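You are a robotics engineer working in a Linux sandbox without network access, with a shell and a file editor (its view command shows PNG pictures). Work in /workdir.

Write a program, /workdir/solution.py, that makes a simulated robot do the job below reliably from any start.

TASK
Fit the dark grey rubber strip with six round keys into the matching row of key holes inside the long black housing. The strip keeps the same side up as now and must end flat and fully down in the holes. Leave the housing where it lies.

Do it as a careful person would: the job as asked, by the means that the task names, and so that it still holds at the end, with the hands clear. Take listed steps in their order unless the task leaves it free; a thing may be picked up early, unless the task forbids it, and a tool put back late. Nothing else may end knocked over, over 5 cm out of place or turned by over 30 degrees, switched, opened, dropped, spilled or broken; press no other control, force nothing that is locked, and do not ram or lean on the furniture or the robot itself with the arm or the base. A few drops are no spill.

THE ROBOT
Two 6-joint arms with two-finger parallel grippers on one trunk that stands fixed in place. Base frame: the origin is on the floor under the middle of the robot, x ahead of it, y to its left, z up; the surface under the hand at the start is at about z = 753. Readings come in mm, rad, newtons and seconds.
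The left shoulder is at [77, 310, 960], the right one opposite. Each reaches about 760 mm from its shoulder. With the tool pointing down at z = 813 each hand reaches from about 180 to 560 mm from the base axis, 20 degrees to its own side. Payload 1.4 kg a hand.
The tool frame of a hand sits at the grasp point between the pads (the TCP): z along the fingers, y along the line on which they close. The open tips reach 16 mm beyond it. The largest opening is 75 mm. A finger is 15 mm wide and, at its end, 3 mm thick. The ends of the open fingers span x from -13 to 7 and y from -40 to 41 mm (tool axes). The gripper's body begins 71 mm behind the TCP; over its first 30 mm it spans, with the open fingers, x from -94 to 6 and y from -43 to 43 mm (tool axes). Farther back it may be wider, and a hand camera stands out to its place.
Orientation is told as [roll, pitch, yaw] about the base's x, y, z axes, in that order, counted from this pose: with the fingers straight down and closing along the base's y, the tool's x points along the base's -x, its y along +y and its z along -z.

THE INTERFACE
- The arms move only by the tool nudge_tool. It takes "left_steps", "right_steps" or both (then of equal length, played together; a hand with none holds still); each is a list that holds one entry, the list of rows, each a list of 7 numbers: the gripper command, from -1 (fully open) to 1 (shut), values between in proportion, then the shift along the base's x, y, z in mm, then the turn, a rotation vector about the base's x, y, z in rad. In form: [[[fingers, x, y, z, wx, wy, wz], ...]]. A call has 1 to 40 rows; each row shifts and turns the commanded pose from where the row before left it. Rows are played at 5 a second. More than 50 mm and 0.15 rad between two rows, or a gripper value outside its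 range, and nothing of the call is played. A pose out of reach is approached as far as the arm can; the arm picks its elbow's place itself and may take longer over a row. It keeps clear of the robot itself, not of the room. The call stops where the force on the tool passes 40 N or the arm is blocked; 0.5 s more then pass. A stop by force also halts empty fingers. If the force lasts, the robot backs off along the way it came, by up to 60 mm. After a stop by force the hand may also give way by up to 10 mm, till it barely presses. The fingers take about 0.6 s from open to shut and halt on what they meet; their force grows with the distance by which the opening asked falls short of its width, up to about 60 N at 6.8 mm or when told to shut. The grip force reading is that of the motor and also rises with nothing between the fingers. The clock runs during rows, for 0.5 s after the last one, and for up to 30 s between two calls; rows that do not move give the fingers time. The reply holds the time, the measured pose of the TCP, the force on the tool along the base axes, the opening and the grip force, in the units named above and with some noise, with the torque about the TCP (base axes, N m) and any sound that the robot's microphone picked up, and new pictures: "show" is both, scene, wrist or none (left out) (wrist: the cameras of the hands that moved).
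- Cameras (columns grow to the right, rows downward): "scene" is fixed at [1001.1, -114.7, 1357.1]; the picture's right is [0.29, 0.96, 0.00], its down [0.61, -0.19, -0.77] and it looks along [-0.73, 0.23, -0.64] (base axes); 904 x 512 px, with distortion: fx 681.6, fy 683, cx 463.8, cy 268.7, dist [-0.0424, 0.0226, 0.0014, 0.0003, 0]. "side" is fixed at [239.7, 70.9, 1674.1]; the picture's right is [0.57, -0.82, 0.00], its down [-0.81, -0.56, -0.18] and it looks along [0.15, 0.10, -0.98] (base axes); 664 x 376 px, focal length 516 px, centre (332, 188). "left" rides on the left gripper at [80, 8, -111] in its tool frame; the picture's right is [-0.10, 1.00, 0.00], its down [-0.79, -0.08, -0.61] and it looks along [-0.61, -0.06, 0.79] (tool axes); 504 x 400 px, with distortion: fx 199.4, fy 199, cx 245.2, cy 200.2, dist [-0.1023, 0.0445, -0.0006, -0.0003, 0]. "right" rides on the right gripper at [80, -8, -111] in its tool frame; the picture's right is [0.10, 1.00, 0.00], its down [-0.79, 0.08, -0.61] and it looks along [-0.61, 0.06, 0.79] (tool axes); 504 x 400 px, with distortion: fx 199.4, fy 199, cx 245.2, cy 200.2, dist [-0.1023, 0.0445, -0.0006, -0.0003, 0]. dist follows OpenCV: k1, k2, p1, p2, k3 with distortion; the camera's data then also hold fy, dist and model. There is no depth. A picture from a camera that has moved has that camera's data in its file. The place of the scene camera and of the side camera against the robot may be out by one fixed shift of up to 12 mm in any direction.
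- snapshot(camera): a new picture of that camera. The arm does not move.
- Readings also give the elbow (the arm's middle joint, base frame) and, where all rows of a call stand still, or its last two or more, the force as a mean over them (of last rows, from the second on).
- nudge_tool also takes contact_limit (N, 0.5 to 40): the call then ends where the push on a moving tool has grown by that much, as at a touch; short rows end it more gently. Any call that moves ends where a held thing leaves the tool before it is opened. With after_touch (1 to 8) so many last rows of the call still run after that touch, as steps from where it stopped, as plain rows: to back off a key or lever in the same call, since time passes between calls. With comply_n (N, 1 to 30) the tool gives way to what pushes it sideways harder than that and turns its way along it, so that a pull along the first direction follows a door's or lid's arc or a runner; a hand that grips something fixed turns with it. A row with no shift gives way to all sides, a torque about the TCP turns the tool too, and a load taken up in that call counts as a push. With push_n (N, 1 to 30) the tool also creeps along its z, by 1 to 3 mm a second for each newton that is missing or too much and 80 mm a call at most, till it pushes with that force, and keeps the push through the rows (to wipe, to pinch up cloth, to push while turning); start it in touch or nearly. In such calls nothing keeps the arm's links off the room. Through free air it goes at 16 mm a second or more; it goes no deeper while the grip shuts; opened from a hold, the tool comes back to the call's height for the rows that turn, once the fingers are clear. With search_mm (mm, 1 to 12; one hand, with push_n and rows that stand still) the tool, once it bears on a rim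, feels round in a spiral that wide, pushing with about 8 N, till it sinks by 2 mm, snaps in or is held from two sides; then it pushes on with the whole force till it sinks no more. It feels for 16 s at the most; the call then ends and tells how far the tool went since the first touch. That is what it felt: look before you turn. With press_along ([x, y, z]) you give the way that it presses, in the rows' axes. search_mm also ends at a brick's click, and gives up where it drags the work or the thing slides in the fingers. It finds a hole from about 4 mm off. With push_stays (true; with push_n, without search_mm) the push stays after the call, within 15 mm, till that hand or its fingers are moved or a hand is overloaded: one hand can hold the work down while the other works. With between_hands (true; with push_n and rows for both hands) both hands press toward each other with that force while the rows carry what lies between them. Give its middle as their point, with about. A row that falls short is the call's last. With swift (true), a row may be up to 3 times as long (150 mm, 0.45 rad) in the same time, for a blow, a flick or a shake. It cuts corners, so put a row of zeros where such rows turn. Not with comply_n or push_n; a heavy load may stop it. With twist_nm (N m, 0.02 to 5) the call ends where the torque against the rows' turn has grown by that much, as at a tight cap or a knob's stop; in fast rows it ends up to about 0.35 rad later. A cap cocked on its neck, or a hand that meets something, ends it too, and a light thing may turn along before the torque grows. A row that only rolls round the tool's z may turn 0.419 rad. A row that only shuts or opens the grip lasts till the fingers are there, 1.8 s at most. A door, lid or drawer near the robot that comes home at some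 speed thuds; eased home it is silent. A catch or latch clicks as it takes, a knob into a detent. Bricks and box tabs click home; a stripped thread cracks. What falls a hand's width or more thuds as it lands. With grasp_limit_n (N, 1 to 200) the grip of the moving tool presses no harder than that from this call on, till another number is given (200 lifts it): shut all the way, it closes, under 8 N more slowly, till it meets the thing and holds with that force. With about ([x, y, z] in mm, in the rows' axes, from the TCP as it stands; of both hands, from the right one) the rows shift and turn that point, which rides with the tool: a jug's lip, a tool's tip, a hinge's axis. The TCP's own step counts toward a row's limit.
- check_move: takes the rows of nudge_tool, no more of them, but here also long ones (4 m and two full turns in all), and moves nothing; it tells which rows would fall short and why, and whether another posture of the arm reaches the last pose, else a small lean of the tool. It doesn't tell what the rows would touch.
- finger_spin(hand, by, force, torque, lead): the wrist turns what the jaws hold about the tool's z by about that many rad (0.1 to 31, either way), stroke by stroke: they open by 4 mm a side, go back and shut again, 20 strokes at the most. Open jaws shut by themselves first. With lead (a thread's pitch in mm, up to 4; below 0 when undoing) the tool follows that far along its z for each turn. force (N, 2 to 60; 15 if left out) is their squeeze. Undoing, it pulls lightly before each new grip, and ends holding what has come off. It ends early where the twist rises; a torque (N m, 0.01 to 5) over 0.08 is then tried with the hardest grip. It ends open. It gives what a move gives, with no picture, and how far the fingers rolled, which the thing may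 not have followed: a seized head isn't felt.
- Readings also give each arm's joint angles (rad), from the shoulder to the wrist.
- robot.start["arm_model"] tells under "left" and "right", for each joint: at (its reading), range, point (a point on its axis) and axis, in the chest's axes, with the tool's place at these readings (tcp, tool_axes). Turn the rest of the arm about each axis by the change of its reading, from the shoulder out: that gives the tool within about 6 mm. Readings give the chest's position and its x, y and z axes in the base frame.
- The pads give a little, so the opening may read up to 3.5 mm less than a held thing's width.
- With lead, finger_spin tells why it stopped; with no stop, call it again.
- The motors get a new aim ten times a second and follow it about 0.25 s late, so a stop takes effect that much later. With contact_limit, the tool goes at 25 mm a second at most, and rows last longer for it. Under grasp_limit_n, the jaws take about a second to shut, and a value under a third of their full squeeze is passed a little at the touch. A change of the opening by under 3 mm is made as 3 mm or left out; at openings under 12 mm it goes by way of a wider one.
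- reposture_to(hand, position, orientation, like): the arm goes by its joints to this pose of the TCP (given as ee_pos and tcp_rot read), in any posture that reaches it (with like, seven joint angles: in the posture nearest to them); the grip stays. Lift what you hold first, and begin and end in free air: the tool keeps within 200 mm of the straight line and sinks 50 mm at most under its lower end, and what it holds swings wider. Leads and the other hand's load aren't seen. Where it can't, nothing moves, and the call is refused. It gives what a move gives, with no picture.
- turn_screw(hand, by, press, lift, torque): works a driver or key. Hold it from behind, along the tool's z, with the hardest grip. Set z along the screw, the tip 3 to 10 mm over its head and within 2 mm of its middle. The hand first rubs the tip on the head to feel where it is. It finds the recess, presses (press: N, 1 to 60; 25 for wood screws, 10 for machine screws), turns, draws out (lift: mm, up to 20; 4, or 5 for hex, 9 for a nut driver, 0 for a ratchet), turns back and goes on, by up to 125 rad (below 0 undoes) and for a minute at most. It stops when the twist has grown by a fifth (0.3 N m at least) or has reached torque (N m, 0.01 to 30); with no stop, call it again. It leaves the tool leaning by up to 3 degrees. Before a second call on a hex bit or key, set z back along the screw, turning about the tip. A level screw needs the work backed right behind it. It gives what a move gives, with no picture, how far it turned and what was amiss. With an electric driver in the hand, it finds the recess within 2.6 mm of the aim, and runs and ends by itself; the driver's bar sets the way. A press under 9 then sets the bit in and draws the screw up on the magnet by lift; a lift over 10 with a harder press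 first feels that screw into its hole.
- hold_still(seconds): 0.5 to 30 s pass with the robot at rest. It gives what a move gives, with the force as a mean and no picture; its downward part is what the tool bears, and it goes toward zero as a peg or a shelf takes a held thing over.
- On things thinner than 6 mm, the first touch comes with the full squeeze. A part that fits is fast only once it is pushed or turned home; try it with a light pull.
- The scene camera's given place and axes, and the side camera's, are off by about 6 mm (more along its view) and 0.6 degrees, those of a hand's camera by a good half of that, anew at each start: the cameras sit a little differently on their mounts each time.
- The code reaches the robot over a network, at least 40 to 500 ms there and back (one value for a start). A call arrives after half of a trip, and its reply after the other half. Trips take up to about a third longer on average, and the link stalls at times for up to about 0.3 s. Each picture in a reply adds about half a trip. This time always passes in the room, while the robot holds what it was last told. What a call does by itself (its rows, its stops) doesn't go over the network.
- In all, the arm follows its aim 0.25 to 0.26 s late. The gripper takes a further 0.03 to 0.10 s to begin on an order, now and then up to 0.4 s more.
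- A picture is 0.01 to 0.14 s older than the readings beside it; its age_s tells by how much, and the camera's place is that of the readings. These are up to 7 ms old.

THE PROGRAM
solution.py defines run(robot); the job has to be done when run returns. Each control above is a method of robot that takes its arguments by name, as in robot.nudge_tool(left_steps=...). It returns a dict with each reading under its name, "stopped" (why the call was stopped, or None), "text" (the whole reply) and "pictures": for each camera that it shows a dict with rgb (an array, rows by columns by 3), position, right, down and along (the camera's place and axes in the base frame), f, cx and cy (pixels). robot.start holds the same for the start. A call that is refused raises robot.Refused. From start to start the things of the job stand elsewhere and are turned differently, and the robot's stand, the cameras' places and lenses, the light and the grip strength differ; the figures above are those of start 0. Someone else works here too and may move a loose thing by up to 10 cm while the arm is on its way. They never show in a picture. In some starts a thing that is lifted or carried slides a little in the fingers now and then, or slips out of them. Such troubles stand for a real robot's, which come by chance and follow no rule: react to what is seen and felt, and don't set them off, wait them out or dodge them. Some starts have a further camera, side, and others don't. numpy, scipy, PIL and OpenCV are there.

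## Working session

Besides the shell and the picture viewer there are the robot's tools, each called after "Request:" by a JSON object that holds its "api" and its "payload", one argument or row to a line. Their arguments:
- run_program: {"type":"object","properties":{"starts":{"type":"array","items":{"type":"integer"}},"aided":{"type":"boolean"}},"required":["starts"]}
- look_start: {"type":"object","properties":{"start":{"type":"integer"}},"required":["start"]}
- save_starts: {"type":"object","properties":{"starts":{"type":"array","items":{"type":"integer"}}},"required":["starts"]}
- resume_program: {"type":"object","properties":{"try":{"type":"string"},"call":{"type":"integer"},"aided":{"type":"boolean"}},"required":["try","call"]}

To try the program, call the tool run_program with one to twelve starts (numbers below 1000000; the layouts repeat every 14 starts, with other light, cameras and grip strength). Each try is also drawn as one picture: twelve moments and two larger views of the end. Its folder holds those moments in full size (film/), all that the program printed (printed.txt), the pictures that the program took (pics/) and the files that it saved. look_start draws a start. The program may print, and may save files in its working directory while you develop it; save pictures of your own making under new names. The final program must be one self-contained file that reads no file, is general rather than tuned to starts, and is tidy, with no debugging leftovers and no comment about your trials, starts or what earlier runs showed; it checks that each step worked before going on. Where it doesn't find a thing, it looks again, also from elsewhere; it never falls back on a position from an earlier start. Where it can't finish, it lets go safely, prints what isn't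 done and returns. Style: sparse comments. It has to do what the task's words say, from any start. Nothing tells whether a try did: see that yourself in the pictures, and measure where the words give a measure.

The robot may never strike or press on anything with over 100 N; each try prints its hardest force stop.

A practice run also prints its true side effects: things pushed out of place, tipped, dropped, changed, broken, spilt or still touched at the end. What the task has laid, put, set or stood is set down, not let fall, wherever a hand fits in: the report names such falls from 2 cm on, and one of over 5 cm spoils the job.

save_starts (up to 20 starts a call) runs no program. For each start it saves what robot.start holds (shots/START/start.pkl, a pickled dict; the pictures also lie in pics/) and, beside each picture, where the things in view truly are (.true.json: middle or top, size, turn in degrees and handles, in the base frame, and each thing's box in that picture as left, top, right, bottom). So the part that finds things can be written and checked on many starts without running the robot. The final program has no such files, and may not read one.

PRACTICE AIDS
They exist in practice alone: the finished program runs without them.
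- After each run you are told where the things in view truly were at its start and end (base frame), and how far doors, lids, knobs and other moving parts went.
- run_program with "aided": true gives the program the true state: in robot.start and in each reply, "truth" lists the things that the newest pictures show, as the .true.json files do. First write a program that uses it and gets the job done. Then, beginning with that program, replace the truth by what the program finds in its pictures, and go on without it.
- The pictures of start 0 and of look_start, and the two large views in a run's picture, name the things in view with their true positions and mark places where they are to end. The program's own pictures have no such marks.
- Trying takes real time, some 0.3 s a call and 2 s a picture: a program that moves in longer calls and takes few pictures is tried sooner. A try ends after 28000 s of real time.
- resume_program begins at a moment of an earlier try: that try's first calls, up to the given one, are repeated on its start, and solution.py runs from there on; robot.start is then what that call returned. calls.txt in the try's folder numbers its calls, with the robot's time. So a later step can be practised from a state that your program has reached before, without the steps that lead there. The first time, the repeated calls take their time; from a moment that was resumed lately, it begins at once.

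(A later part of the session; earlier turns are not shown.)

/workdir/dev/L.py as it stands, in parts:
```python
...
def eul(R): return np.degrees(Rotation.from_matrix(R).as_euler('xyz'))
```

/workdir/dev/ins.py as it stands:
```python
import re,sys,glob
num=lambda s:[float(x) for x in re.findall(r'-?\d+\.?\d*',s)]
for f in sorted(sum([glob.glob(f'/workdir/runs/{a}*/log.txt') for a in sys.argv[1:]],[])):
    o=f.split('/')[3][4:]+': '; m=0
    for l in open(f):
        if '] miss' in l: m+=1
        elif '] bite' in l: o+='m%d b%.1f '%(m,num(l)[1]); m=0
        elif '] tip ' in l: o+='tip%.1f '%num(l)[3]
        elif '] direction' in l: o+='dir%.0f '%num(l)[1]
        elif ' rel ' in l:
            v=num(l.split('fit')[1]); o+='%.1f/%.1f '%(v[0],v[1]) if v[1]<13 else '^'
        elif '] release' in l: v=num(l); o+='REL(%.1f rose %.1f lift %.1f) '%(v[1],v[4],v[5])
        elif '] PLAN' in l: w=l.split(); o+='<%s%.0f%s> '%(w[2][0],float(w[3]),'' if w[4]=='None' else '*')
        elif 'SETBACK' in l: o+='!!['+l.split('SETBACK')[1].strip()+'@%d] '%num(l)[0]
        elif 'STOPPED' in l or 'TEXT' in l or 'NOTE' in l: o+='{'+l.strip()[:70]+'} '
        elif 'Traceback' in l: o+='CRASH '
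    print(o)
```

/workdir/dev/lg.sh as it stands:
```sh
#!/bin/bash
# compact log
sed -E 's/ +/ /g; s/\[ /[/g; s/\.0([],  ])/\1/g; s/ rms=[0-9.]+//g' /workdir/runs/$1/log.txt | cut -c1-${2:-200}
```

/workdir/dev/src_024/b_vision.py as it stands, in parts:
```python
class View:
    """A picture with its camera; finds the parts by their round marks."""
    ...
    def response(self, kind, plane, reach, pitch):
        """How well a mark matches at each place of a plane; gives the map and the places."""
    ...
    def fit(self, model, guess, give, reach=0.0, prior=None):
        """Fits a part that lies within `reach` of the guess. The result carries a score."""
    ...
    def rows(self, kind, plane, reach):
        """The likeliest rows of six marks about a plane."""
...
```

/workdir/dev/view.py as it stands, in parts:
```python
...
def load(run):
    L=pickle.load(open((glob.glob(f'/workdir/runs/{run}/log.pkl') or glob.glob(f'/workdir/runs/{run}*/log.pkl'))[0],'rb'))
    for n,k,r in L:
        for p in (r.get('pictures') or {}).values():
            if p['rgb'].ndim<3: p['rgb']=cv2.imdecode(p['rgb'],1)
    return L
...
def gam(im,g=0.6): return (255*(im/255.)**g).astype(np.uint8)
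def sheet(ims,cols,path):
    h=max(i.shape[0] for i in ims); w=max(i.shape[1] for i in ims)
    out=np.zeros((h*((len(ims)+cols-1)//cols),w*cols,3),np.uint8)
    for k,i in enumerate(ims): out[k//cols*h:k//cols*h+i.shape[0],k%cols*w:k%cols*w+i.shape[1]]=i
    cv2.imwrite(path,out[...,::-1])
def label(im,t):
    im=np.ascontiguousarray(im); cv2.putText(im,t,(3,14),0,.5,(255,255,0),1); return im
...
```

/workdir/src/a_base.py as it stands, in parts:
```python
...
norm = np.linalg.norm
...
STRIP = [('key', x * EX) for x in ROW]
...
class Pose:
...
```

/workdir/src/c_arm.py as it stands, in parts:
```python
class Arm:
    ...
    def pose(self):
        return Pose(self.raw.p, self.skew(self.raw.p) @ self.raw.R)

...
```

```bash
cd /workdir; python dev/ins.py 026
```

```text
start26: <r8*> <r8*> !![the strip is not where it was seen@19] <r8*> dir-7 tip23.4 m2 b9.2 m5 b7.7 m1 b5.2 <r8> dir-5 tip27.6 m13 b6.5 {[162] STOPPED stopped in row 3 (right hand): the held thing left the t} !![the fingers did not get the strip by its plate@173] <r8> dir-8 tip23.3 m31 b3.1 ^^0.6/7.6 1.2/7.4 1.2/6.3 1.1/9.6 0.4/9.4 0.7/4.5 REL(17.9 rose 5.6 lift 1.3) 0.9/1.0 
start27: <l8> <l8> dir-6 tip13.3 m3 b4.0 ^^1.7/9.3 1.8/7.9 1.2/7.3 1.3/9.2 1.1/9.2 2.0/9.3 1.2/9.0 1.2/8.3 0.5/8.4 2.0/7.4 0.8/7.2 0.9/3.4 1.0/3.4 1.3/3.7 1.2/3.8 REL(17.6 rose 3.6 lift 3.5) REL(18.0 rose 3.8 lift 0.1) 1.2/0.8 
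start28: <r8*> <r8*> !![the strip is not where it was seen@17] <r8*> !![the strip is not where it was seen@23] <r8*> !![the strip is not where it was seen@29] <r14> !![a pose is out of reach@35] <r8*> !![the strip is not where it was seen@41] <r8*> !![the strip is not where it was seen@51] <r8*> dir9 tip17.4 m4 b6.4 <r8> dir7 tip16.3 m3 b3.2 ^^^^1.2/11.3 2.8/10.7 1.4/9.0 0.8/8.9 1.8/5.2 1.8/8.3 1.9/7.1 0.6/10.6 1.0/4.5 REL(17.9 rose 4.4 lift 4.4) REL(17.9 rose 6.6 lift 0.4) 0.8/0.2 
start29: <r8> <r8> dir12 tip18.8 m3 b3.0 ^^^0.7/8.0 1.6/6.4 2.0/10.0 0.8/7.3 1.1/1.5 0.3/3.1 0.3/1.9 0.7/4.9 0.5/4.8 REL(17.6 rose 4.1 lift 0.4) 0.9/0.9 
start30: <r8> <r8> dir12 tip19.0 {[36] STOPPED stopped in row 1 (right hand): the held thing left the to} m12 b3.1 ^^^0.1/8.6 0.7/4.2 REL(17.8 rose 3.9 lift 0.6) 0.9/0.5 
start31: <l11> <l11> dir-5 tip21.2 m5 b3.6 ^^^2.1/11.3 1.2/9.4 1.6/7.2 1.0/6.4 1.3/3.1 0.9/5.4 1.3/5.9 1.4/7.5 1.1/6.9 1.3/6.1 1.2/6.1 1.1/1.8 0.4/4.0 REL(17.8 rose 7.8 lift 0.2) 1.2/0.3 
start32: <l14> <l11> dir-8 tip17.4 m3 b1.5 m2 b3.7 ^^1.0/9.6 0.2/7.7 1.3/6.1 0.5/4.0 REL(17.7 rose 6.1 lift 0.8) 1.1/0.3 
start33: <r14*> <r14*> dir-4 tip14.3 m3 b3.7 m2 b5.3 <r11> dir-3 tip20.0 m4 b6.7 m11 b3.7 ^^^0.6/8.9 1.3/5.9 1.4/5.9 1.2/5.8 1.2/5.8 1.2/5.7 0.6/4.9 0.8/0.8 1.1/4.9 0.4/0.8 0.4/3.7 REL(17.6 rose 4.1 lift -0.2) 1.1/0.5 
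start34: <r14*> <r14*> !![the strip is not where it was seen@19] <r14*> dir16 tip17.1 m3 b4.5 <r14> dir13 tip25.2 !![the fingers did not get the strip by its plate@146] <r14*> dir13 tip16.9 m39 b3.1 m3 b6.4 <r14> dir15 tip16.4 !![the fingers did not get the strip by its plate@290] <r11*> dir13 tip17.3 m39 b5.2 <r11> dir18 tip16.7 !![the fingers did not get the strip by its plate@422] <r11*> dir13 tip17.4 m39 b2.6 m3 b6.8 <r11> dir11 tip16.4 m9 b2.3 !![the strip is not where it was seen@517] !![the strip was not found@539] !![the strip was not found@560] <r11*> !![the strip is not where it was seen@581] 
start35: <r14> <r14> !![the strip is not where it was seen@13] <r8> dir-6 tip15.5 m2 b2.9 ^^^1.3/7.5 1.2/8.1 0.2/8.0 1.4/5.3 1.6/5.5 1.1/6.8 1.8/8.7 1.8/8.3 1.3/9.1 0.5/8.1 0.5/4.2 REL(17.6 rose 4.0 lift 0.3) 0.8/0.3 
start36: <r8*> <r8*> dir13 tip12.3 m3 b5.5 <r8> dir10 tip18.7 m12 b4.5 m3 b3.9 ^^^1.7/7.7 0.5/8.3 1.2/3.1 0.7/2.8 0.7/3.1 1.7/7.2 0.4/7.3 0.2/4.0 REL(17.8 rose 4.4 lift 1.0) 1.3/0.3 
start37: <r8> <r8> dir9 tip15.5 m5 b2.8 ^^{[44] STOPPED stopped in row 4 (right hand): the held thing left the to} !![the right arm was stopped@44] {[45] STOPPED stopped in row 1 (right hand): the held thing left the to} 3.4/6.5 {[50] NOTE take out 2.66 -3.16} dir5 m2 b4.9 <r8> dir4 tip15.3 m7 b3.5 ^^^0.6/7.5 1.2/4.2 REL(17.8 rose 4.8 lift 0.5) 1.2/0.2 
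```

View /workdir/runs/026_start34/film.png

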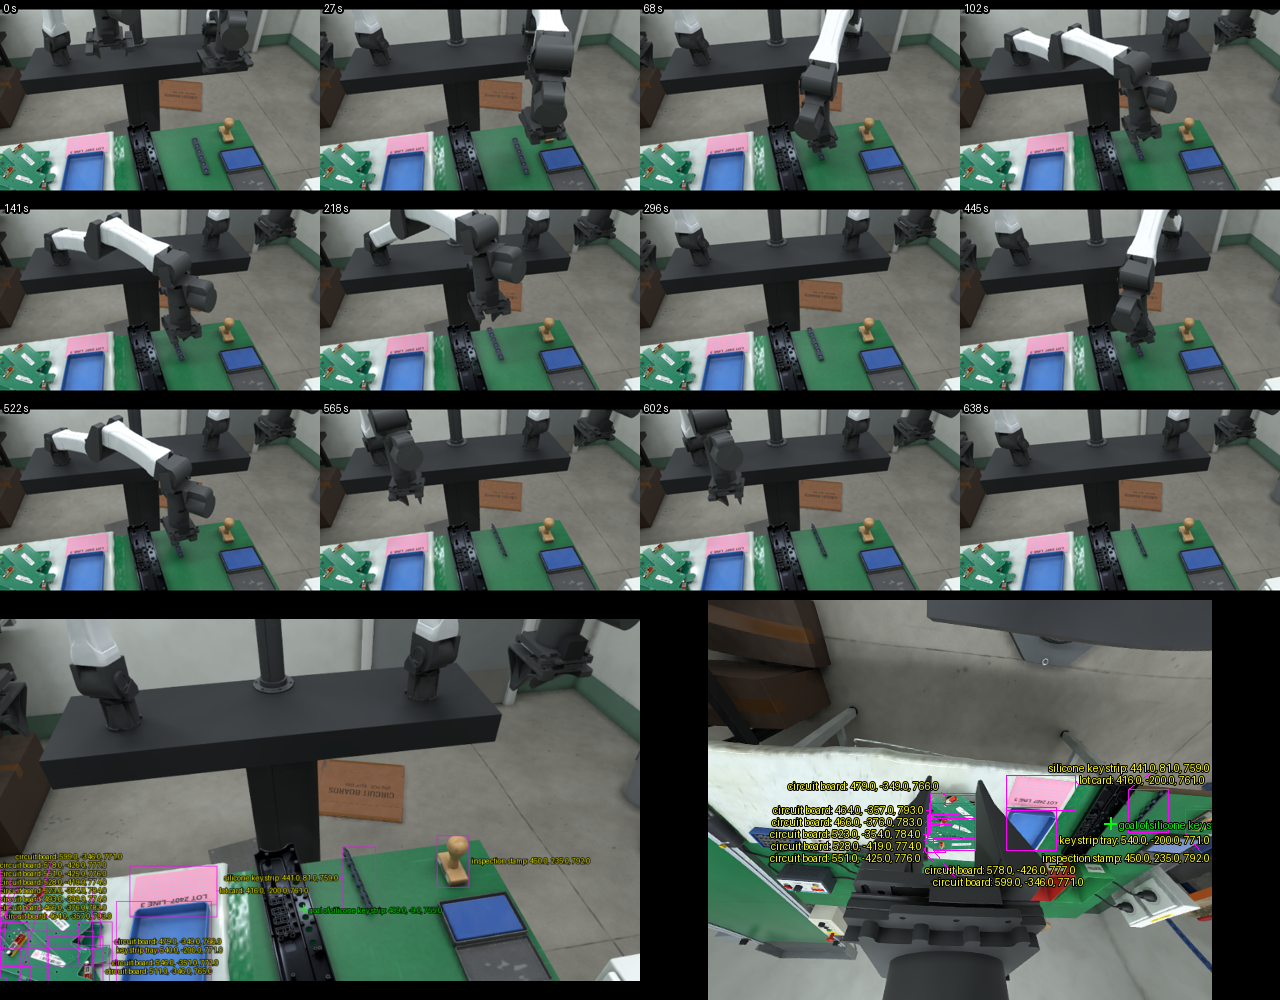

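```bash
cd /workdir; dev/lg.sh 026_start34 170 | awk -F'[][]' '$2>=52 && $2<=112' | grep -v '] fingers' | cut -c1-170 | head -100
```

```text
[52] mv [-0.35 0.92 0.61] bend 1.18 [2.19 -3.32 -0.11 0.52 0.07 -1.89] [0. 0. 0. 0. 0. 0.]
[59] touch [-1.3 -2. -1.1 -1.1 -0.7 -0.4 0. ]
[61] mv [0. 0.3 -0.7] bend 1 [2.19 -3.2 -1.31 1.63 0.07 -1.89] [0. 0. 0. 0. 0. 0.]
[62] located strip [454.12 50.47 762.9 ] [-0.01 -3.52 4.75] n=6/6 [359.4 58.4 966.5] T [455, 69, 757] 6 0 [753, 762] H [489, -9] 5.0
[62] PLAN right 14 None
[63] mv [-1.4 0.5 0.6] bend 1.86 [2.13 -1.96 -1.86 0.64 0.07 -1.25] [0. 0. 0. 0. 0. 0.]
[64] mv [1.93 2.26 -2.12] bend 0.62 [1.53 -5.48 5.98 -8.29 0.56 0.36] [0. 0. 0. 0. 0. 0.]
[65] strip [456.37 82.87 766.62] [0. -1.39 5.01] n=6/6 T [455, 69, 757] 6 0 [753, 762] H [489, -9] 5.0
[66] mv [-1.1 -0.88 -8.24] bend 0.32 [1.26 -10.73 11.23 -13.54 0.2 1.55] [0. 0. 0. 0. 0. 0.]
[67] strip [459.22 87.44 769.49] [-0. -1.15 5.15] n=6/6 T [455, 69, 757] 6 0 [753, 762] H [489, -9] 5.0
[68] mv [5.06 5.66 8.4 ] bend 0.2 [1.01 -15.98 16.48 -18.79 0.2 1.55] [0. 0. 0. 0. 0. 0.]
[69] strip [458.31 88.29 769.3 ] [-0. -1.16 5.15] n=6/6 T [455, 69, 757] 6 0 [753, 762] H [489, -9] 5.0
[69] direction 12.51 8.63 T [455, 69, 757] 6 0 [753, 762] H [489, -9] 5.0
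[73] touch [-1.5 -1.8 -2.5 5.8]
[74] strip [456.98 88.33 770.15] [-0. -0.33 5.25] n=6/6 T [455, 69, 757] 6 0 [753, 762] H [489, -9] 5.0
[74] tip [9.37 -0.04 25.21]
[74] miss [4.63 2.41 -5.67]
[75] mv [2.13 2.12 0.82] bend 0.33 [1.01 -15.98 16.48 -18.79 0.2 1.55] [-0.12 -4.5 4.5 -4.5 -0.38 0. ]
[76] strip [457.62 88.43 771.83] [0. -0.29 5.19] n=6/6 T [455, 69, 757] 6 0 [753, 762] H [489, -9] 5.0
[76] miss [2.44 3.02 0.45]
[77] mv [4.69 3.12 5.24] bend 0.29 [1.01 -15.98 16.48 -18.79 0.2 1.55] [0.38 -7. 7. -7. -0.6 0. ]
[78] strip [459.35 87.36 771.72] [0. -0.35 5.03] n=6/6 T [455, 69, 757] 6 0 [753, 762] H [489, -9] 5.0
[78] miss [3.75 4.16 5.48]
[79] mv [3.36 2.79 4.26] bend 0.29 [1.01 -15.98 16.48 -18.79 0.2 1.55] [0.4 -7. 7. -7. -0.6 0. ]
[80] strip [459.88 86.76 771.93] [0. -0.37 4.97] n=6/6 T [455, 69, 757] 6 0 [753, 762] H [489, -9] 5.0
[80] miss [2.96 3.35 2.96]
[81] mv [2.73 3.19 3.05] bend 0.29 [1.01 -15.98 16.48 -18.79 0.2 1.55] [0.15 -7. 7. -7. -0.6 0. ]
[82] strip [460.03 86.54 771.93] [0. -0.39 4.95] n=6/6 T [455, 69, 757] 6 0 [753, 762] H [489, -9] 5.0
[82] miss [3.09 3.26 3.05]
[83] mv [2.67 3.31 3.14] bend 0.29 [1.01 -15.98 16.48 -18.79 0.2 1.55] [-0.17 -7. 7. -7. -0.6 0. ]
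[84] strip [460.01 86.43 771.99] [0. -0.35 4.94] n=6/6 T [455, 69, 757] 6 0 [753, 762] H [489, -9] 5.0
[84] miss [3.21 3.26 3.1 ]
[85] mv [2.8 3.32 3.19] bend 0.29 [1.01 -15.98 16.48 -18.79 0.2 1.55] [-0.44 -7. 7. -7. -0.6 0. ]
[86] strip [460.16 86.47 771.86] [-0. -0.47 4.95] n=6/6 T [455, 69, 757] 6 0 [753, 762] H [489, -9] 5.0
[86] miss [3.16 3.22 3.33]
[87] mv [2.65 3.28 3.41] bend 0.29 [1.01 -15.98 16.48 -18.79 0.2 1.55] [-0.75 -7. 7. -7. -0.6 0. ]
[88] strip [459.96 86.49 772.06] [-0. -0.32 4.97] n=6/6 T [455, 69, 757] 6 0 [753, 762] H [489, -9] 5.0
[88] miss [3.36 3.18 3.23]
[89] mv [3.04 3.56 3.41] bend 0.24 [1.01 -15.98 16.48 -18.79 0.2 1.55] [-1.02 -7. 7. -7. -0.6 0. ]
[90] strip [459.95 86.5 772.13] [0. -0.26 4.96] n=6/6 T [455, 69, 757] 6 0 [753, 762] H [489, -9] 5.0
[90] miss [3.65 3.45 3.36]
[91] mv [3.26 3.05 3.64] bend 0.31 [1.01 -15.98 16.48 -18.79 0.2 1.55] [-1.14 -7. 7. -7. -1.28 0. ]
[92] strip [460.05 86.06 771.47] [0. -0.6 4.94] n=6/6 T [455, 69, 757] 6 0 [753, 762] H [489, -9] 5.0
[92] miss [3.74 3.38 4.32]
[93] mv [3.76 3.69 4.5 ] bend 0.33 [1.01 -15.98 16.48 -18.79 0.2 1.55] [-1.23 -7. 7. -7. -1.58 0. ]
[94] strip [459.87 86.13 771.63] [-0. -0.49 4.96] n=6/6 T [455, 69, 757] 6 0 [753, 762] H [489, -9] 5.0
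[94] miss [4.58 3.51 4.36]
[95] mv [3.64 3.42 4.04] bend 0.35 [1.01 -15.98 16.48 -18.79 0.2 1.55] [-1.23 -7. 7. -7. -1.58 0. ]
[96] strip [459.69 85.97 771.6 ] [0. -0.52 4.95] n=6/6 T [455, 69, 757] 6 0 [753, 762] H [489, -9] 5.0
[96] miss [4.45 3.46 4.09]
[97] mv [3.82 3.58 4.08] bend 0.35 [1.01 -15.98 16.48 -18.79 0.2 1.55] [-1.23 -7. 7. -7. -2.13 0. ]
[98] strip [459.62 86.02 771.54] [-0. -0.49 4.95] n=6/6 T [455, 69, 757] 6 0 [753, 762] H [489, -9] 5.0
[98] miss [4.52 3.41 4.16]
[99] mv [3.99 3.43 4.24] bend 0.35 [1.01 -15.98 16.48 -18.79 0.2 1.55] [-1.23 -7. 7. -7. -2.66 0. ]
[100] strip [459.53 85.96 771.66] [-0. -0.47 4.96] n=6/6 T [455, 69, 757] 6 0 [753, 762] H [489, -9] 5.0
[100] miss [4.7 3.34 4.13]
[101] mv [4.08 3.49 4.11] bend 0.35 [1.01 -15.98 16.48 -18.79 0.2 1.55] [-1.23 -7. 7. -7. -3.2 0. ]
[102] strip [459.54 86. 771.62] [0. -0.44 4.96] n=6/6 T [455, 69, 757] 6 0 [753, 762] H [489, -9] 5.0
[102] miss [4.68 3.31 4.27]
[103] mv [3.97 3.45 4.16] bend 0.35 [1.01 -15.98 16.48 -18.79 0.2 1.55] [-1.23 -7. 7. -7. -3.74 0. ]
[104] strip [459.38 86.11 771.69] [0. -0.39 4.94] n=6/6 T [455, 69, 757] 6 0 [753, 762] H [489, -9] 5.0
[104] miss [4.75 3.3 4.2 ]
[105] mv [3.63 3.34 3.49] bend 0.34 [1.01 -15.98 16.48 -18.79 0.2 1.55] [-1.23 -7. 7. -7. -4.4 0. ]
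[106] strip [458.93 86.35 771.63] [-0. -0.48 4.98] n=6/6 T [455, 69, 757] 6 0 [753, 762] H [489, -9] 5.0
[106] miss [4.52 2.82 3.46]
[107] mv [2.18 3.7 4.05] bend 0.4 [1.01 -15.98 16.48 -18.79 0.2 1.55] [-1.86 -7. 7. -7. -4.48 0. ]
[108] strip [456.72 86.57 771.76] [-0. -0.35 5.17] n=6/6 T [455, 69, 757] 6 0 [753, 762] H [489, -9] 5.0
[108] miss [4.98 3.25 3.83]
[109] mv [3.29 3.18 4.11] bend 0.44 [1.01 -15.98 16.48 -18.79 0.2 1.55] [-1.86 -7. 7. -7. -4.57 0. ]
[110] strip [456.06 86.16 771.33] [-0. -0.47 5.21] n=6/6 T [455, 69, 757] 6 0 [753, 762] H [489, -9] 5.0
[110] miss [4.45 3.45 4.26]
[111] mv [3.55 3.49 3.24] bend 0.45 [1.01 -15.98 16.48 -18.79 0.2 1.55] [-1.86 -7. 7. -7. -4.57 0. ]
[112] strip [455.66 86.38 771.58] [-0. -0.44 5.24] n=6/6 T [455, 69, 757] 6 0 [753, 762] H [489, -9] 5.0
[112] miss [4.53 3.18 3.01]
```

```bash
cd /workdir; dev/lg.sh 026_start28 190 | awk -F'[][]' '$2<=62' | grep -v '] fingers' | head -70
```

```text
[1] located housing [501.43 -98.57 753.8 ] [0.11 -0.24 -15.15] n=29/29 [443.6 -67.7 1601.5] T [497, 40, 757] 34 0 [753, 762] H [507, -85] -15.0
[2] located strip [492.21 27.1 752.5 ] [0. -1.42 33.83] n=6/6 [443.6 -67.7 1601.5] T [497, 40, 757] 34 0 [753, 762] H [507, -85] -15.0
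[3] mv [-0.4 0.9 -2.2] bend 1.86 [0.94 -5.25 -3.03 2.36 0. 4.14] [0. 0. 0. 0. 0. 0.]
[4] mv [-0.2 -1.7 -1.9] bend 1.86 [2.24 -6.93 -0.58 1.76 0. -0.16] [0. 0. 0. 0. 0. 0.]
[6] PLAN right 8 ('left', np.float64(14.0), array([468.65, -33.6 , 762. ]))
[7] mv [-0.05 1.05 3.08] bend 0.73 [1.37 -8.71 5.42 -4.24 0.01 0.76] [0. 0. 0. 0. 0. 0.]
[8] housing [509.99 -86.21 760.69] [-0.54 -1.14 -17.35] n=26/26
[9] mv [0.66 1.45 0.44] bend 0.79 [1.25 -9.5 7.49 -4.38 1.69 -0.08] [0. 0. 0. 0. 0. 0.]
[10] housing [507.57 -82.8 761.61] [-0.13 -0.16 -17.32] n=24/24
[10] lean [1.37 0.51 0.01]
[11] mv [1.4 1. 2.8] bend 0.63 [1.25 -10.8 12.74 -7.25 1.69 -0.08] [0. 0. 0. 0. 0. 0.]
[12] located strip [503.71 44.59 757.59] [0.01 -1.32 31.46] n=6/6 [417.49 -62.61 964. ] T [497, 40, 757] 34 0 [753, 762] H [507, -85] -15.0
[13] mv [0.2 -1. 1.1] bend 1.87 [0.69 -5.86 10.26 -3.62 1.69 0.8 ] [0. 0. 0. 0. 0. 0.]
[15] PLAN right 8 ('left', np.float64(11.0), array([454.77, -9.61, 762. ]))
[16] mv [11.89 -6.91 5.86] bend 0.47 [1.12 0.75 -9.03 8.36 1.01 3.36] [0. 0. 0. 0. 0. 0.]
[17] strip None T [497, 40, 757] 34 0 [753, 762] H [507, -85] -15.0
[17] SETBACK the strip is not where it was seen
[18] located strip [521.88 13.12 779.65] [-0.02 -4.47 33.2 ] n=6/6 [428.1 -11.9 962.5] T [497, 40, 757] 34 0 [753, 762] H [507, -85] -15.0
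[19] mv [5.7 2.6 12.9] bend 1.81 [-0.34 4.64 -3.78 3.11 -2.17 0.78] [0. 0. 0. 0. 0. 0.]
[21] PLAN right 8 ('right', np.float64(23.0), array([454.77, -9.61, 762. ]))
[22] mv [-0.44 0.65 -2.36] bend 0.57 [0.74 -4.99 5.31 0.29 1.69 1.27] [0. 0. 0. 0. 0. 0.]
[23] strip [497.73 47.84 762.81] [0. -1.16 30.87] n=6/6 T [497, 40, 757] 34 0 [753, 762] H [507, -85] -15.0
[23] SETBACK the strip is not where it was seen
[24] located strip [497.74 47.78 762.77] [0.01 -1.15 30.89] n=6/6 [434.06 -57.34 938.59] T [497, 40, 757] 34 0 [753, 762] H [507, -85] -15.0
[25] mv [-1.8 0.7 0.8] bend 1.87 [0.72 0.23 1.88 1.34 1.83 1.96] [0. 0. 0. 0. 0. 0.]
[27] PLAN right 8 ('left', np.float64(8.0), array([454.77, -9.61, 762. ]))
[28] mv [16.78 -8.2 0.28] bend 0.42 [0.91 6.85 -8.43 8.36 0.63 1.81] [0. 0. 0. 0. 0. 0.]
[29] strip None T [497, 40, 757] 34 0 [753, 762] H [507, -85] -15.0
[29] SETBACK the strip is not where it was seen
[32] located strip [493.67 24.16 783.69] [0. -1.11 33.67] n=6/6 [1260.2 32.4 1506.7] T [497, 40, 757] 34 0 [753, 762] H [507, -85] -15.0
[32] PLAN right 14 None
[33] mv [2.2 2.5 6.5] bend 1.83 [1.12 8.79 -3.18 5.12 -2.74 -0.43] [0. 0. 0. 0. 0. 0.]
[34] mv [-1.07 0.09 -0.42] bend 0.58 [0.36 -0.45 2.73 -0.28 1.83 1.04] [0. 0. 0. 0. 0. 0.]
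[35] strip [499.81 44.19 760.58] [0. -1.88 31.46] n=6/6 T [497, 40, 757] 34 0 [753, 762] H [507, -85] -15.0
[35] SETBACK a pose is out of reach
[36] located strip [499.2 43.84 761.47] [0. -1.45 31.47] n=6/6 [386.44 -41.47 953.46] T [497, 40, 757] 34 0 [753, 762] H [507, -85] -15.0
[37] mv [-2. -0.2 -4.7] bend 1.87 [2.25 -0.45 -0.62 0.35 2.53 1.51] [0. 0. 0. 0. 0. 0.]
[39] PLAN right 8 ('left', np.float64(11.0), array([454.77, -9.61, 762. ]))
[40] mv [-1.14 -2.41 -1.84] bend 0.54 [-0.06 10.73 -8.43 9.93 -0.97 -1.78] [0. 0. 0. 0. 0. 0.]
[41] strip None T [497, 40, 757] 34 0 [753, 762] H [507, -85] -15.0
[41] SETBACK the strip is not where it was seen
[42] located strip [509.12 19.91 766.23] [-0.01 -2.97 33.04] n=6/6 [416. -8. 959.5] T [497, 40, 757] 34 0 [753, 762] H [507, -85] -15.0
[43] mv [3.9 2.5 8.7] bend 1.82 [0.22 9.28 -3.18 4.68 -2.29 -1.52] [0. 0. 0. 0. 0. 0.]
[45] PLAN right 8 ('right', np.float64(20.0), array([454.77, -9.61, 762. ]))
[46] mv [-1.53 1.26 -0.23] bend 0.55 [1.63 2.23 -5.87 3.28 4.15 0.16] [0. 0. 0. 0. 0. 0.]
[47] strip [498.09 46.54 761.48] [0.01 -1.51 31.01] n=6/6 T [497, 40, 757] 34 0 [753, 762] H [507, -85] -15.0
[48] mv [-1.51 0.15 2.49] bend 0.7 [0.75 7.03 -11.12 5.17 3.51 0.48] [0. 0. 0. 0. 0. 0.]
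[49] strip [497.36 45.63 762.93] [-0. -0.97 31.26] n=6/6 T [497, 40, 757] 34 0 [753, 762] H [507, -85] -15.0
[50] mv [0.51 -0.73 0.64] bend 0.8 [1.05 8.42 -13.1 6.36 3.51 0.48] [0. 0. 0. 0. 0. 0.]
[51] strip None T [570, 17, 757] 39 0 [753, 762] H [507, -85] -15.0
[51] SETBACK the strip is not where it was seen
[52] mv [-1.12 0.05 -0.9 ] bend 0.67 [1.05 8.18 -13.64 5.74 3.51 0.48] [0. 0. 0. 0. 0. 0.]
[53] located strip [573.64 17.27 760.42] [-0.01 -1.56 36.68] n=6/6 [396.26 -27.4 938.98] T [570, 17, 757] 39 0 [753, 762] H [507, -85] -15.0
[54] mv [1.7 -1. -2.4] bend 1.85 [2.06 2.93 -9.59 3.79 4.47 1.47] [0. 0. 0. 0. 0. 0.]
[56] PLAN right 8 ('right', np.float64(32.0), array([454.77, -9.61, 762. ]))
[57] mv [-0.22 0.94 3.02] bend 0.68 [1.05 3.01 -5.81 0.7 4.47 -0.52] [0. 0. 0. 0. 0. 0.]
[58] strip [570.29 25.5 761.03] [0.01 -1.46 36.07] n=6/6 T [570, 17, 757] 39 0 [753, 762] H [507, -85] -15.0
[59] mv [0.4 -0.54 1.49] bend 0.83 [1.74 4.93 -7.87 1.91 5.99 1.21] [0. 0. 0. 0. 0. 0.]
[60] strip [570.39 24.62 762.44] [-0. -0.93 36.1 ] n=6/6 T [570, 17, 757] 39 0 [753, 762] H [507, -85] -15.0
[61] mv [-0.2 0.84 2.38] bend 0.89 [1.74 6.89 -8.77 1.95 5.99 1.21] [0. 0. 0. 0. 0. 0.]
[62] strip [572.01 24.82 762.33] [0. -1.08 35.99] n=6/6 T [570, 17, 757] 39 0 [753, 762] H [507, -85] -15.0
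[62] direction 9.03 5.39 T [570, 17, 757] 39 0 [753, 762] H [507, -85] -15.0
```

```bash
cd /workdir; dev/lg.sh 026_start34 150 | awk -F'[][]' '$2>=484 && $2<=520' | cut -c1-150 | sed -E 's/ H \[.*//' | grep -v '] strip \[' ; echo; dev/lg.sh 026_start26 150 | awk -F'[][]' '$2>=100 && $2<=175' | sed -E 's/ H \[.*//' | grep -v '] strip \[' | cut -c1-125 | head -90
```

```text
[489] touch [-0.5 -1.3 -5.5 -1.5 -2.4 0.9 -0.9 0. 0. ]
[490] tip [7.21 -0.09 16.39]
[490] miss [4.07 -0.85 -5.68]
[491] mv [0.38 -1.53 0.92] bend 0.55 [-5.13 -16. 19.5 -15.42 -9.31 -7.69] [0.71 1.73 -2.34 0.15 0. 0. ]
[492] miss [0.15 -0.98 0.74]
[493] fingers 33.5 0 [-0.1 0.3 3.7]
[494] fingers 0 34.1 [0.1 0.3 0.2]
[495] miss [0.23 0.02 4.88]
[496] mv [4.16 1.02 4.18] bend 0.51 [-5.13 -16. 19.5 -15.42 -9.31 -7.69] [2.18 -1.52 2.16 -4.35 0.82 0. ]
[497] miss [2.96 2.46 4.43]
[498] mv [1.33 2.58 1.43] bend 0.54 [-5.13 -16. 19.5 -15.42 -9.31 -7.69] [2.18 -3.71 6.66 -5.46 0.82 0. ]
[499] miss [0.49 1.54 -0.25]
[500] fingers 34.1 0 [1.8 2.6 7.2]
[501] fingers 0 34.1 [-1.1 -1.5 -3.5]
[502] miss [2.06 2.06 3.75]
[503] mv [1.36 1.47 2.15] bend 0.53 [-5.13 -16. 19.5 -15.42 -9.31 -7.69] [2.18 -6.24 7. -7. 0.64 0. ]
[504] miss [1.54 1.82 3.54]
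[505] mv [0.3 -0.72 1.14] bend 0.55 [-5.13 -16. 19.5 -15.42 -9.31 -7.69] [2.68 -5.26 6.37 -7. 1.12 0.64]
[506] miss [1.03 1.11 2.76]
[507] mv [0.08 -0.19 -0.74] bend 0.57 [-5.13 -16. 19.5 -15.42 -9.31 -7.69] [2.68 -3.26 1.87 -7. 0.96 0.64]
[508] miss [0.42 0.34 0.74]
[509] fingers 34.1 15.2 [1. 0.8 1.3]
[510] held [3.88 0.34 14.73] [-180. -11.03 180. ] 15.2 6 T [443, 69, 758] 6 1 [753, 762]
[510] bite 2.27
[511] fingers 15.2 21.1 [-0.3 -0.4 -2.2]
[512] miss [0.06 -0.24 -0.77]
[513] mv [1.23 0.18 0.83] bend 0.53 [-5.13 -16. 19.5 -15.42 -9.31 -7.69] [3.24 -3.37 2.97 -6.78 1.52 0.64]
[514] miss [0.98 0.42 0.52]
[515] fingers 21.1 0 [1. 0.4 3.1]
[516] fingers 0 34.1 [0.5 -0.5 -0.2]
[517] strip None T [442, 81, 759] 6 58 [750, 768]
[517] SETBACK the strip is not where it was seen
[518] mv [1.33 1.01 1.3 ] bend 0.65 [-5.13 -19.64 24.75 -19.54 -9.31 -7.69] [0. 0. 0. 0. 0. 0.]

[100] mv [-0.94 -0.58 1.1 ] bend 0.95 [-2.83 -0.39 -9.45 4.87 1.89 -2.18] [-0.37 1.5 -2.03 1.82 -0.39 0. ]
[101] miss [-0.46 -0.49 1.24]
[102] mv [0.63 -0.06 0.43] bend 0.95 [-2.83 -0.39 -9.45 4.87 1.89 -2.18] [-0.37 0.76 -0.11 0.65 -0.39 0. ]
[103] miss [0.07 -0.25 -0.87]
[104] mv [-1.08 0.4 1.63] bend 0.95 [-2.83 -0.39 -9.45 4.87 1.89 -2.18] [-1.12 0.76 0.02 -1.02 -1.05 0. ]
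[105] miss [0.02 -0.41 2.36]
[106] mv [-0.4 -0.18 -2.14] bend 0.96 [-2.83 -0.39 -9.45 4.87 1.89 -2.18] [-1.12 1.66 -4.36 3.18 -1.05 0. ]
[107] miss [0.16 -0.05 -1.31]
[108] mv [-0.23 -0.9 0.8 ] bend 0.95 [-2.83 -0.39 -9.45 4.87 1.89 -2.18] [-1.12 1.83 -3.67 1.42 -1.05 0. ]
[109] miss [-0.15 -0.71 0.89]
[110] mv [-0.39 -0.48 -2.12] bend 0.96 [-2.83 -0.39 -9.45 4.87 1.89 -2.18] [-1.12 1.83 -5.12 2.83 -1.05 0. ]
[111] miss [-0.13 -0.67 -2.32]
[112] mv [1.58 1.27 5.18] bend 0.95 [-2.83 -0.39 -9.45 4.87 1.89 -2.18] [-1.12 3.02 -1.17 -0.25 -1.43 0. ]
[113] miss [1.41 0.96 3.48]
[114] mv [-0.64 0.2 1.4 ] bend 0.95 [-2.83 -0.39 -9.45 4.87 1.89 -2.18] [-1.17 4.52 -1.17 -0.25 -1.43 0. ]
[115] miss [0.15 0.47 2.35]
[116] mv [-0.1 0.25 0.65] bend 0.95 [-2.83 -0.39 -9.45 4.87 1.89 -2.18] [-1.42 4.53 -0.38 -1.15 -1.7 0. ]
[117] miss [-0.04 0.11 1.02]
[118] mv [0.59 -0.95 0.42] bend 0.95 [-2.83 -0.39 -9.45 4.87 1.89 -2.18] [-0.89 4.53 1.52 -3.18 -1.7 0. ]
[119] miss [-0.36 -0.02 0.29]
[120] fingers 32.8 15.2 [-0.6 -0.6 -3.3]
[121] held [4.95 -1.12 21.85] [179.96 -7.74 -179.71] 15.2 6 T [474, -22, 757] 162 2 [753, 762]
[121] bite 6.48
[122] fingers 15.2 21.1 [-0.1 0. -0.1]
[123] miss [-0.78 -0.37 -3.41]
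[124] mv [-0.59 -0.39 -1.12] bend 0.96 [-2.83 -0.39 -9.45 4.87 1.89 -2.18] [-0.7 4.27 1.52 -2.89 -1.3 -0.74]
[125] miss [-1.66 -0.59 -2.52]
[126] mv [1.42 0.36 1.58] bend 0.95 [-2.83 -0.39 -9.45 4.87 1.89 -2.18] [-0.42 4.63 2.69 -2.97 -1.33 -0.74]
[127] miss [1.38 1.12 2.45]
[128] mv [-0.34 1.27 -0.63] bend 0.95 [-2.83 -0.39 -9.45 4.87 1.89 -2.18] [-1.3 3.66 3.85 -3.21 -1.33 -0.74]
[129] miss [0.73 0.55 -0.76]
[130] mv [-0.46 -0.87 0.05] bend 0.96 [-2.83 -0.39 -9.45 4.87 1.89 -2.18] [-1.3 3.81 3.62 -4.22 -1.13 -0.74]
[131] miss [-0.28 -1.16 -1.27]
[132] mv [-1.27 -0.71 -3.77] bend 0.97 [-2.83 -0.39 -9.45 4.87 1.89 -2.18] [-1.34 4.18 -0.88 0.28 -1.13 -0.74]
[133] miss [-0.22 -1.14 -3.04]
[134] mv [-0.62 -0.61 -2.95] bend 0.97 [-2.83 -0.39 -9.45 4.87 1.89 -2.18] [-1.21 4.18 -3.96 3.18 -1.13 -0.74]
[135] miss [-0.39 -1.02 -2.96]
[136] mv [-1.15 -0.94 -3.16] bend 0.97 [-2.83 -0.39 -9.45 4.87 1.89 -2.18] [-1.01 4.18 -7. 5.89 -1.13 -0.74]
[137] miss [-1.05 -0.85 -2.72]
[138] mv [2.53 1.54 9.37] bend 0.93 [-2.83 -0.39 -9.45 4.87 1.89 -2.18] [-1.01 5.46 -2.5 1.39 -1.13 -0.74]
[139] miss [2.86 3.53 8.57]
[140] mv [0.83 0.33 0.11] bend 0.94 [-2.83 -0.39 -9.45 4.87 1.89 -2.18] [-1.01 4.62 -0.75 1.39 -1.13 -0.74]
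[141] miss [0.46 0.94 6.35]
[142] mv [-1.52 -0.18 -0.25] bend 0.96 [-2.83 -0.39 -9.45 4.87 1.89 -2.18] [-1.01 5.45 -2.7 1.55 -1.13 -0.74]
[143] miss [-0.93 -0.34 1.32]
[144] mv [-0.29 0.16 -0.79] bend 0.96 [-2.83 -0.39 -9.45 4.87 1.89 -2.18] [-1.01 4.81 -2.4 1.54 -1.03 -0.74]
[145] miss [-0.69 -0.13 -1.66]
[146] mv [0.39 -1.68 -1.67] bend 0.96 [-2.83 -0.39 -9.45 4.87 1.89 -2.18] [-0.3 4.01 -2.8 1.54 -1.03 -0.74]
[147] miss [-0.7 -0.87 -3.27]
[148] mv [1. 0.38 3.02] bend 0.95 [-2.83 -0.39 -9.45 4.87 1.89 -2.18] [0.06 5.23 -1.59 0.45 -0.35 -0.74]
[149] miss [0.43 1.14 3.23]
[150] mv [-0.79 -0.02 -0.06] bend 0.96 [-2.83 -0.39 -9.45 4.87 1.89 -2.18] [0.06 5.89 -3. 0.86 -0.35 -0.74]
[151] miss [-0.54 -0.23 0.63]
[152] fingers 21.1 0.4 [0.5 0.8 -1.6]
[153] fingers 0.4 33.5 [-1.1 -0.8 -0.1]
[154] miss [-0.57 -0.7 -1.5 ]
[155] mv [-1.56 0.7 0.09] bend 0.96 [-2.83 -0.39 -9.45 4.87 1.89 -2.18] [-0.68 6.04 -3.19 0.86 -0.07 -0.74]
[156] miss [-0.82 -1.01 -0.79]
[157] mv [-0.6 -0.69 -0.7 ] bend 0.96 [-2.83 -0.39 -9.45 4.87 1.89 -2.18] [-0.68 5.48 -2.86 0.86 -0.07 -0.74]
[158] miss [-0.04 -0.63 0.38]
[159] fingers 33.5 0 [0.7 0.9 -0.9]
[160] fingers 0 33.1 [-1. -0.6 0.6]
[161] miss [-0.37 -0.61 -0.15]
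[162] STOPPED stopped in row 3 (right hand): the held thing left the tool; the commanded pose is now the measured one
[162] fingers 33.1 0 [2.9 3.3 1.6]
[163] fingers 0 33.1 [0.1 -0.1 -0.1]
[164] miss [-0. 6.6 0.95]
[165] mv [-0.47 -2.26 -4.14] bend 0.98 [-2.83 -0.39 -9.45 4.87 1.89 -2.18] [0.04 2.83 -2.62 0.48 -0.87 -0.74]
[166] miss [-1.02 -1.33 -4.22]
[167] mv [0.78 -1.56 -1.84] bend 0.97 [-2.83 -0.39 -9.45 4.87 1.89 -2.18] [1.31 1.17 -1.67 0.24 -0.16 -0.74]
[168] miss [1.22 -1.46 -1.9 ]
[169] mv [0.2 0.21 -0.02] bend 0.97 [-2.83 -0.39 -9.45 4.87 1.89 -2.18] [1.1 0.67 -0.69 0.24 -0.65 -0.74]
[170] miss [1.93 -1.13 0.1 ]
[171] fingers 33.1 0 [0.1 -0.6 2.3]
[172] fingers 0 33.1 [0. 0.4 0.3]
[173] SETBACK the fingers did not get the strip by its plate
[174] mv [0.4 -0.1 0.4] bend 0.77 [-2.83 -0.39 -10.03 5.65 1.89 -2.18] [0. 0. 0. 0. 0. 0.]
[175] located strip [474.83 -15.7 760.85] [0. 0.89 -17.91] n=6/6 [386.06 4.16 961.38] T [473, -25, 757] 162 0 [753, 762]
[175] PLAN right 8 None
```

```bash
cd /workdir; cat dev/L.py dev/view.py; ls runs/026_start28/pics | head -20
```

```text
import glob
for _f in ('a_base','b_vision'): exec(open(f'/workdir/src/{_f}.py').read())
from view import *
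from cam import shot
np.set_printoptions(precision=2,suppress=True,linewidth=220)
def eul(R): return np.degrees(Rotation.from_matrix(R).as_euler('xyz'))
import pickle,sys,cv2,numpy as np,glob
def load(run):
    L=pickle.load(open((glob.glob(f'/workdir/runs/{run}/log.pkl') or glob.glob(f'/workdir/runs/{run}*/log.pkl'))[0],'rb'))
    for n,k,r in L:
        for p in (r.get('pictures') or {}).values():
            if p['rgb'].ndim<3: p['rgb']=cv2.imdecode(p['rgb'],1)
    return L
def pics(log):
    return [(i,c,p) for i,(n,k,r) in enumerate(log) for c,p in (r.get('pictures') or {}).items()]
def gam(im,g=0.6): return (255*(im/255.)**g).astype(np.uint8)
def sheet(ims,cols,path):
    h=max(i.shape[0] for i in ims); w=max(i.shape[1] for i in ims)
    out=np.zeros((h*((len(ims)+cols-1)//cols),w*cols,3),np.uint8)
    for k,i in enumerate(ims): out[k//cols*h:k//cols*h+i.shape[0],k%cols*w:k%cols*w+i.shape[1]]=i
    cv2.imwrite(path,out[...,::-1])
def label(im,t):
    im=np.ascontiguousarray(im); cv2.putText(im,t,(3,14),0,.5,(255,255,0),1); return im
def scat(x,y,t,c=None,w=260,h=200,xr=None,yr=None):
    im=np.full((h,w,3),255,np.uint8); xr=xr or np.abs(x).max()*1.05; yr=yr or np.abs(y).max()*1.05
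    cv2.line(im,(w//2,0),(w//2,h),(200,200,200)); cv2.line(im,(0,h//2),(w,h//2),(200,200,200)); cv2.rectangle(im,(0,0),(w-1,h-1),(0,0,0))
    for i in range(len(x)): cv2.circle(im,(int(w/2+x[i]/xr*w/2),int(h/2-y[i]/yr*h/2)),2,(255,0,0) if c is not None and c[i] else (0,0,255),-1)
    cv2.putText(im,f'{t} x{xr:.3g} y{yr:.3g}',(3,12),0,.38,(0,0,0),1); return im
000_left.json
000_left.png
000_right.json
000_right.png
000_scene.json
000_scene.png
000_side.json
000_side.png
001_side.json
001_side.png
002_side.json
002_side.png
006_side.json
006_side.png
007_scene.json
007_scene.png
009_right.json
009_right.png
012_right.json
012_right.png
```

```bash
cd /workdir; for r in runs/025* runs/026*; do echo $r | cut -d/ -f2; grep -A3 '] touch' $r/log.txt | grep -E '\] (touch|tip )' | sed -E 's/ +/ /g; s/\[ /[/g' | awk '/touch/{t=$0} /tip /{print "   " $NF, t}' ; done | cut -c1-150
```

```text
025_start0
   15.48] [45] touch [-2.1 -3.4 -0.5 -2.3 -1.3 -1.9 -1.4 -0.3 0.1 -0.2]
   13.32] [104] touch [-1.5 -3. -1.9 -1.7 -2.1 -2. -1.9 -1.2 -2.3 -0.4 0. 0. -0.5]
025_start12
   ] [29] touch [-1.1 -3.2 -1.6 -1. -1.8 -1.5 -2. -1.4 -0.1 -0.2 -0.2]
   23.06] [74] touch [-1.7 -1. -2.8 -1.1 -1.5 -0.5 -0.4 0.3]
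025_start15
   11.82] [27] touch [-0.9 -2.7 -0.3 -2. -2. -2.1 -2.5 -3.5 -1. -0.4 0. -0.3]
025_start17
   21.56] [33] touch [-0.5 -1.2 -3. -3.2 -0.3 -2.5 -0.5 0. 0.1 0. ]
025_start20
   19.27] [29] touch [-2.3 -2.3 -0.9 -2.4 -0.2 0. -0.2 -0.1]
   16.94] [68] touch [-1.1 0.1 -0.6 -3.1 -2.4 -1.8 -2.4 -0.2 -0.1 -0.2 -0.2]
025_start24
   17.19] [41] touch [-0.6 -3.5 -2. -1.5 -2.2 -2.5 -1.5 -1. -0.1 -0.1 -0.1]
   20.14] [74] touch [-2.1 -2. -1.2 -1. -3.3 -2.6 -3.4 -0.9 -0.2 -0.5 0. ]
025_start25
   19.62] [26] touch [-2.4 -1.3 -1.9 -1.7 -2.1 -0.2 -0.1 -0.2 0. ]
025_start5
   ] [45] touch [-0.9 -3.9 -0.9 -1.8 -1.3 -2.3 -1.9 -1.9 -2.9 -1. -0.1 -0.2 0.1]
   ] [91] touch [-2.2 -2.4 -1.9 -2.7 -0.9 -5.9 -1.1 -0.2 -0.1 -0.2]
026_start26
   23.38] [39] touch [-1.6 -2.3 -0.6 -2.4 -2.2 -0.4 -0.1 -0.1 -0.2]
   27.61] [93] touch [-0.5 -0.1 -2.3 -0.5 -2.9 -0.6 -0.9 -0.1 -1.3 -0.9 -1.2 0.3 -0.6]
   23.33] [197] touch [-1.6 -0.1 -2.5 -0.1 -2.8 -2. 0. -2. -1.6 -1.2 -3.2 -1.7 -1.2 -0.1 -0.1 -0.2]
026_start27
   13.34] [32] touch [-1.3 -0.8 -2.3 -2.3 -2.5 -2.6 -1.6 -1.4 -1.8 -1.3 -0.1 -0.2 -0.1]
026_start28
   17.44] [73] touch [-1.7 -1.6 -2.8 -1.8 -2. -1.8 -2.7 -0.5 -0.1 -0.1 -0.1]
   16.32] [114] touch [-2.2 -2.4 -1.2 -3.7 -1.1 -3.1 -0.9 -1.3 -2.5 -1.5 -0.3 -0.1 0. ]
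026_start29
   18.76] [21] touch [-2.4 -2.1 -1.8 0. -0.2 0. ]
026_start30
   ] [24] touch [-0.3 -2.4 -2.1 -2. -1.5 -1.7 -0.1 -0.1 -0.1]
026_start31
   21.25] [25] touch [-0.6 -3. -2.4 -0.5 -0.8 -2.5 -0.8 0. -0.2 0. ]
026_start32
   17.37] [27] touch [-1.1 -3.4 -1.8 -0.3 -3.7 -1.6 -1.8 -1.4 -1.3 -0.1 -0.1 -0.2]
026_start33
   ] [34] touch [-1.3 -2. -2. -1.4 -1.9 -2.5 -1.3 -3.6 -1.3 -0.4 0. -0.2]
   20.01] [73] touch [-3.1 -4. 0.3 -0.3 -0.4 -0.4]
026_start34
   17.09] [41] touch [-0.9 -1.5 -2.2 -2. -2.3 -1.1 -1.8 -0.2 -0.3 -0.2 -0.1]
   25.21] [73] touch [-1.5 -1.8 -2.5 5.8]
   16.88] [169] touch [-1.3 -1.2 -2.8 -1.6 -2.1 -1.4 -1.3 -2.6 0. -0.3 -0.2 -0.2]
   16.44] [217] touch [-14.2 -2.9 -0.6 -2.3 -0.7 -2.7 2.6 -4.9 -0.1 0.2]
   ] [311] touch [-1.7 -2.4 -2.8 -2.4 -2.4 -1.1 -1.8 -0.1 -0.3 0. ]
   16.66] [349] touch [-1.3 0. -0.4 -12.4 5.4 -0.2 -2.7 -1.9 -0.3 -0.7 -0.2 -0.2]
   17.44] [444] touch [-2.5 -0.7 -3.5 -1.9 -1.9 -1.3 -2.5 -0.2 -0.3 -0.1 -0.3]
   16.39] [489] touch [-0.5 -1.3 -5.5 -1.5 -2.4 0.9 -0.9 0. 0. ]
026_start35
   15.52] [35] touch [-2.3 -1.5 -1.5 -1.8 -2.6 -0.9 -3.2 -1.6 -2.7 -0.5 -0.2 -0.1 0.1]
026_start36
   ] [32] touch [-2.6 -1.8 -1.8 -1.7 -3.9 -0.5 -2.4 -1. -1.2 0. -0.1]
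   18.67] [69] touch [-2.8 -1.1 -1.7 -1.5 -2.9 -1.4 -0.1 -0.1 -0.2]
026_start37
   15.51] [26] touch [-1.9 -1.3 -2.9 -2.1 -1.9 -1.2 -2. -0.4 0.2 -0.3 0.1]
   15.35] [91] touch [-2.2 -1.1 -2.2 -1.6 -1.6 -2.3 -2.7 -0.2 -0.3 0.1 0.1]
```

```bash
cd /workdir/dev; cat > q1.py <<'E'
from L import *
L=load('026_start28')
ims=[]
for i in (17,18,29,41):
    p=L[i][2]['pictures']['left']; v=View(p)
    for z in (762,):
        for guess,R in v.rows('key',Pose([503,44,z]),115):
            f=v.fit(STRIP,guess,(0.02,0.05,1),prior=R)
            print(i,guess.p,eul(guess.R),f and (f.p,len(f.marks),f.score))
    ims.append(label(gam(p['rgb']),str(i)))
sheet(ims[:1]+ims[2:3],2,'/tmp/a.png')
E
python q1.py
```

```text
18 [522.51  13.41 778.27] [-0.03 -6.06 33.32] (array([521.88,  13.12, 779.65]), 6, np.float32(5.813074))
18 [502.39   0.95 779.95] [-0.   -3.1  32.84] (array([501.39,   0.7 , 782.98]), 4, np.float32(3.8568778))
18 [540.48  25.51 782.22] [-0.02 -4.84 33.27] (array([540.85,  25.51, 781.36]), 5, np.float32(4.838422))
18 [485.12 -11.17 773.48] [-0.04 -5.89 33.03] (array([484.33, -11.44, 776.15]), 4, np.float32(3.8881245))
```

View /tmp/a.png

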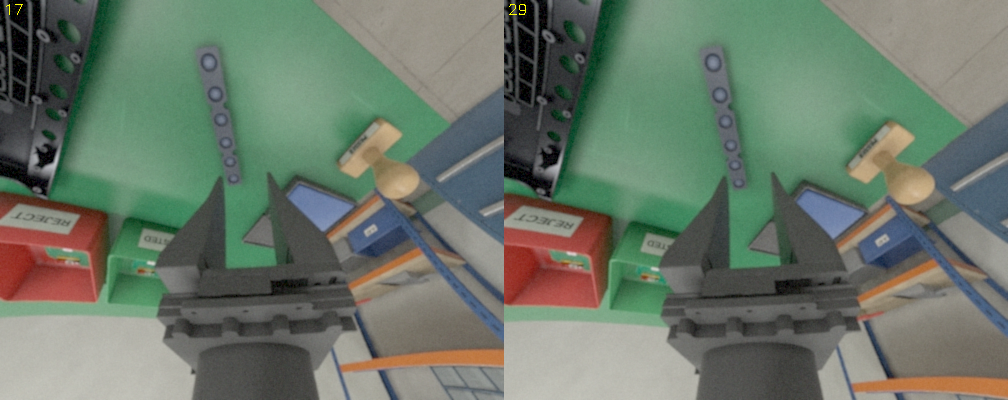

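```bash
cd /workdir/dev; cat > q1.py <<'E'
from L import *
L=load('026_start28')
for i in (17,18,29,41):
    p=L[i][2]['pictures']['left']; v=View(p)
    print(i,v.pose.p,p.get('age_s'))
    for z in (750,762,775):
        match,places=v.response('key',Pose([503,44,z]),115,0.8)
        peaks = (match == ndimage.maximum_filter(match, 11)) & (match > 0.45)
        o=np.argsort(-match[peaks])[:7]
        pts=places[peaks][o]; pts=pts[np.argsort(pts[:,0])]
        print('  ',z,match[peaks][o], norm(np.diff(pts,axis=0),axis=1), len(list(v.rows('key',Pose([503,44,z]),115))))
E
python q1.py
```

```text
17 [427.8 -11.7 962.1] 0.044
   750 [0.49 0.48 0.47 0.47] [30.87 30.19 32.65] 0
   762 [0.56 0.56 0.56 0.55 0.5 ] [29.09 28.41 30.87 31.29] 0
   775 [0.7  0.69 0.65 0.65 0.59] [27.31 26.63 29.09 29.09] 0
18 [428.1 -11.9 962.5] 0.053
   750 [0.76 0.75 0.74 0.73 0.71 0.68] [26.63 26.21 27.74 27.74 28.41] 0
   762 [0.86 0.85 0.84 0.82 0.82 0.77 0.46] [ 24.42  24.85  26.21  25.96  27.31 107.87] 4
   775 [0.94 0.94 0.92 0.9  0.89 0.84 0.45] [ 23.75  22.64  24.85  23.75 124.83 110.63] 4
29 [435.1  -5.1 966.4] 0.044
   750 [] [] 0
   762 [0.49 0.48 0.47 0.46] [30.62 30.46 32.84] 0
   775 [0.59 0.57 0.55 0.54 0.49] [28.41 28.68 30.62 31.16] 0
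41 [415.8  -7.8 959.2] 0.054
   750 [0.65 0.62 0.62 0.61 0.59 0.46] [29.09 27.74 19.23 12.65 30.19] 0
   762 [0.75 0.74 0.74 0.68 0.68 0.45] [27.31 26.63 28.41 27.99 29.51] 0
   775 [0.86 0.86 0.83 0.79 0.77 0.5 ] [24.85 24.42 27.31 26.63 27.31] 3
```

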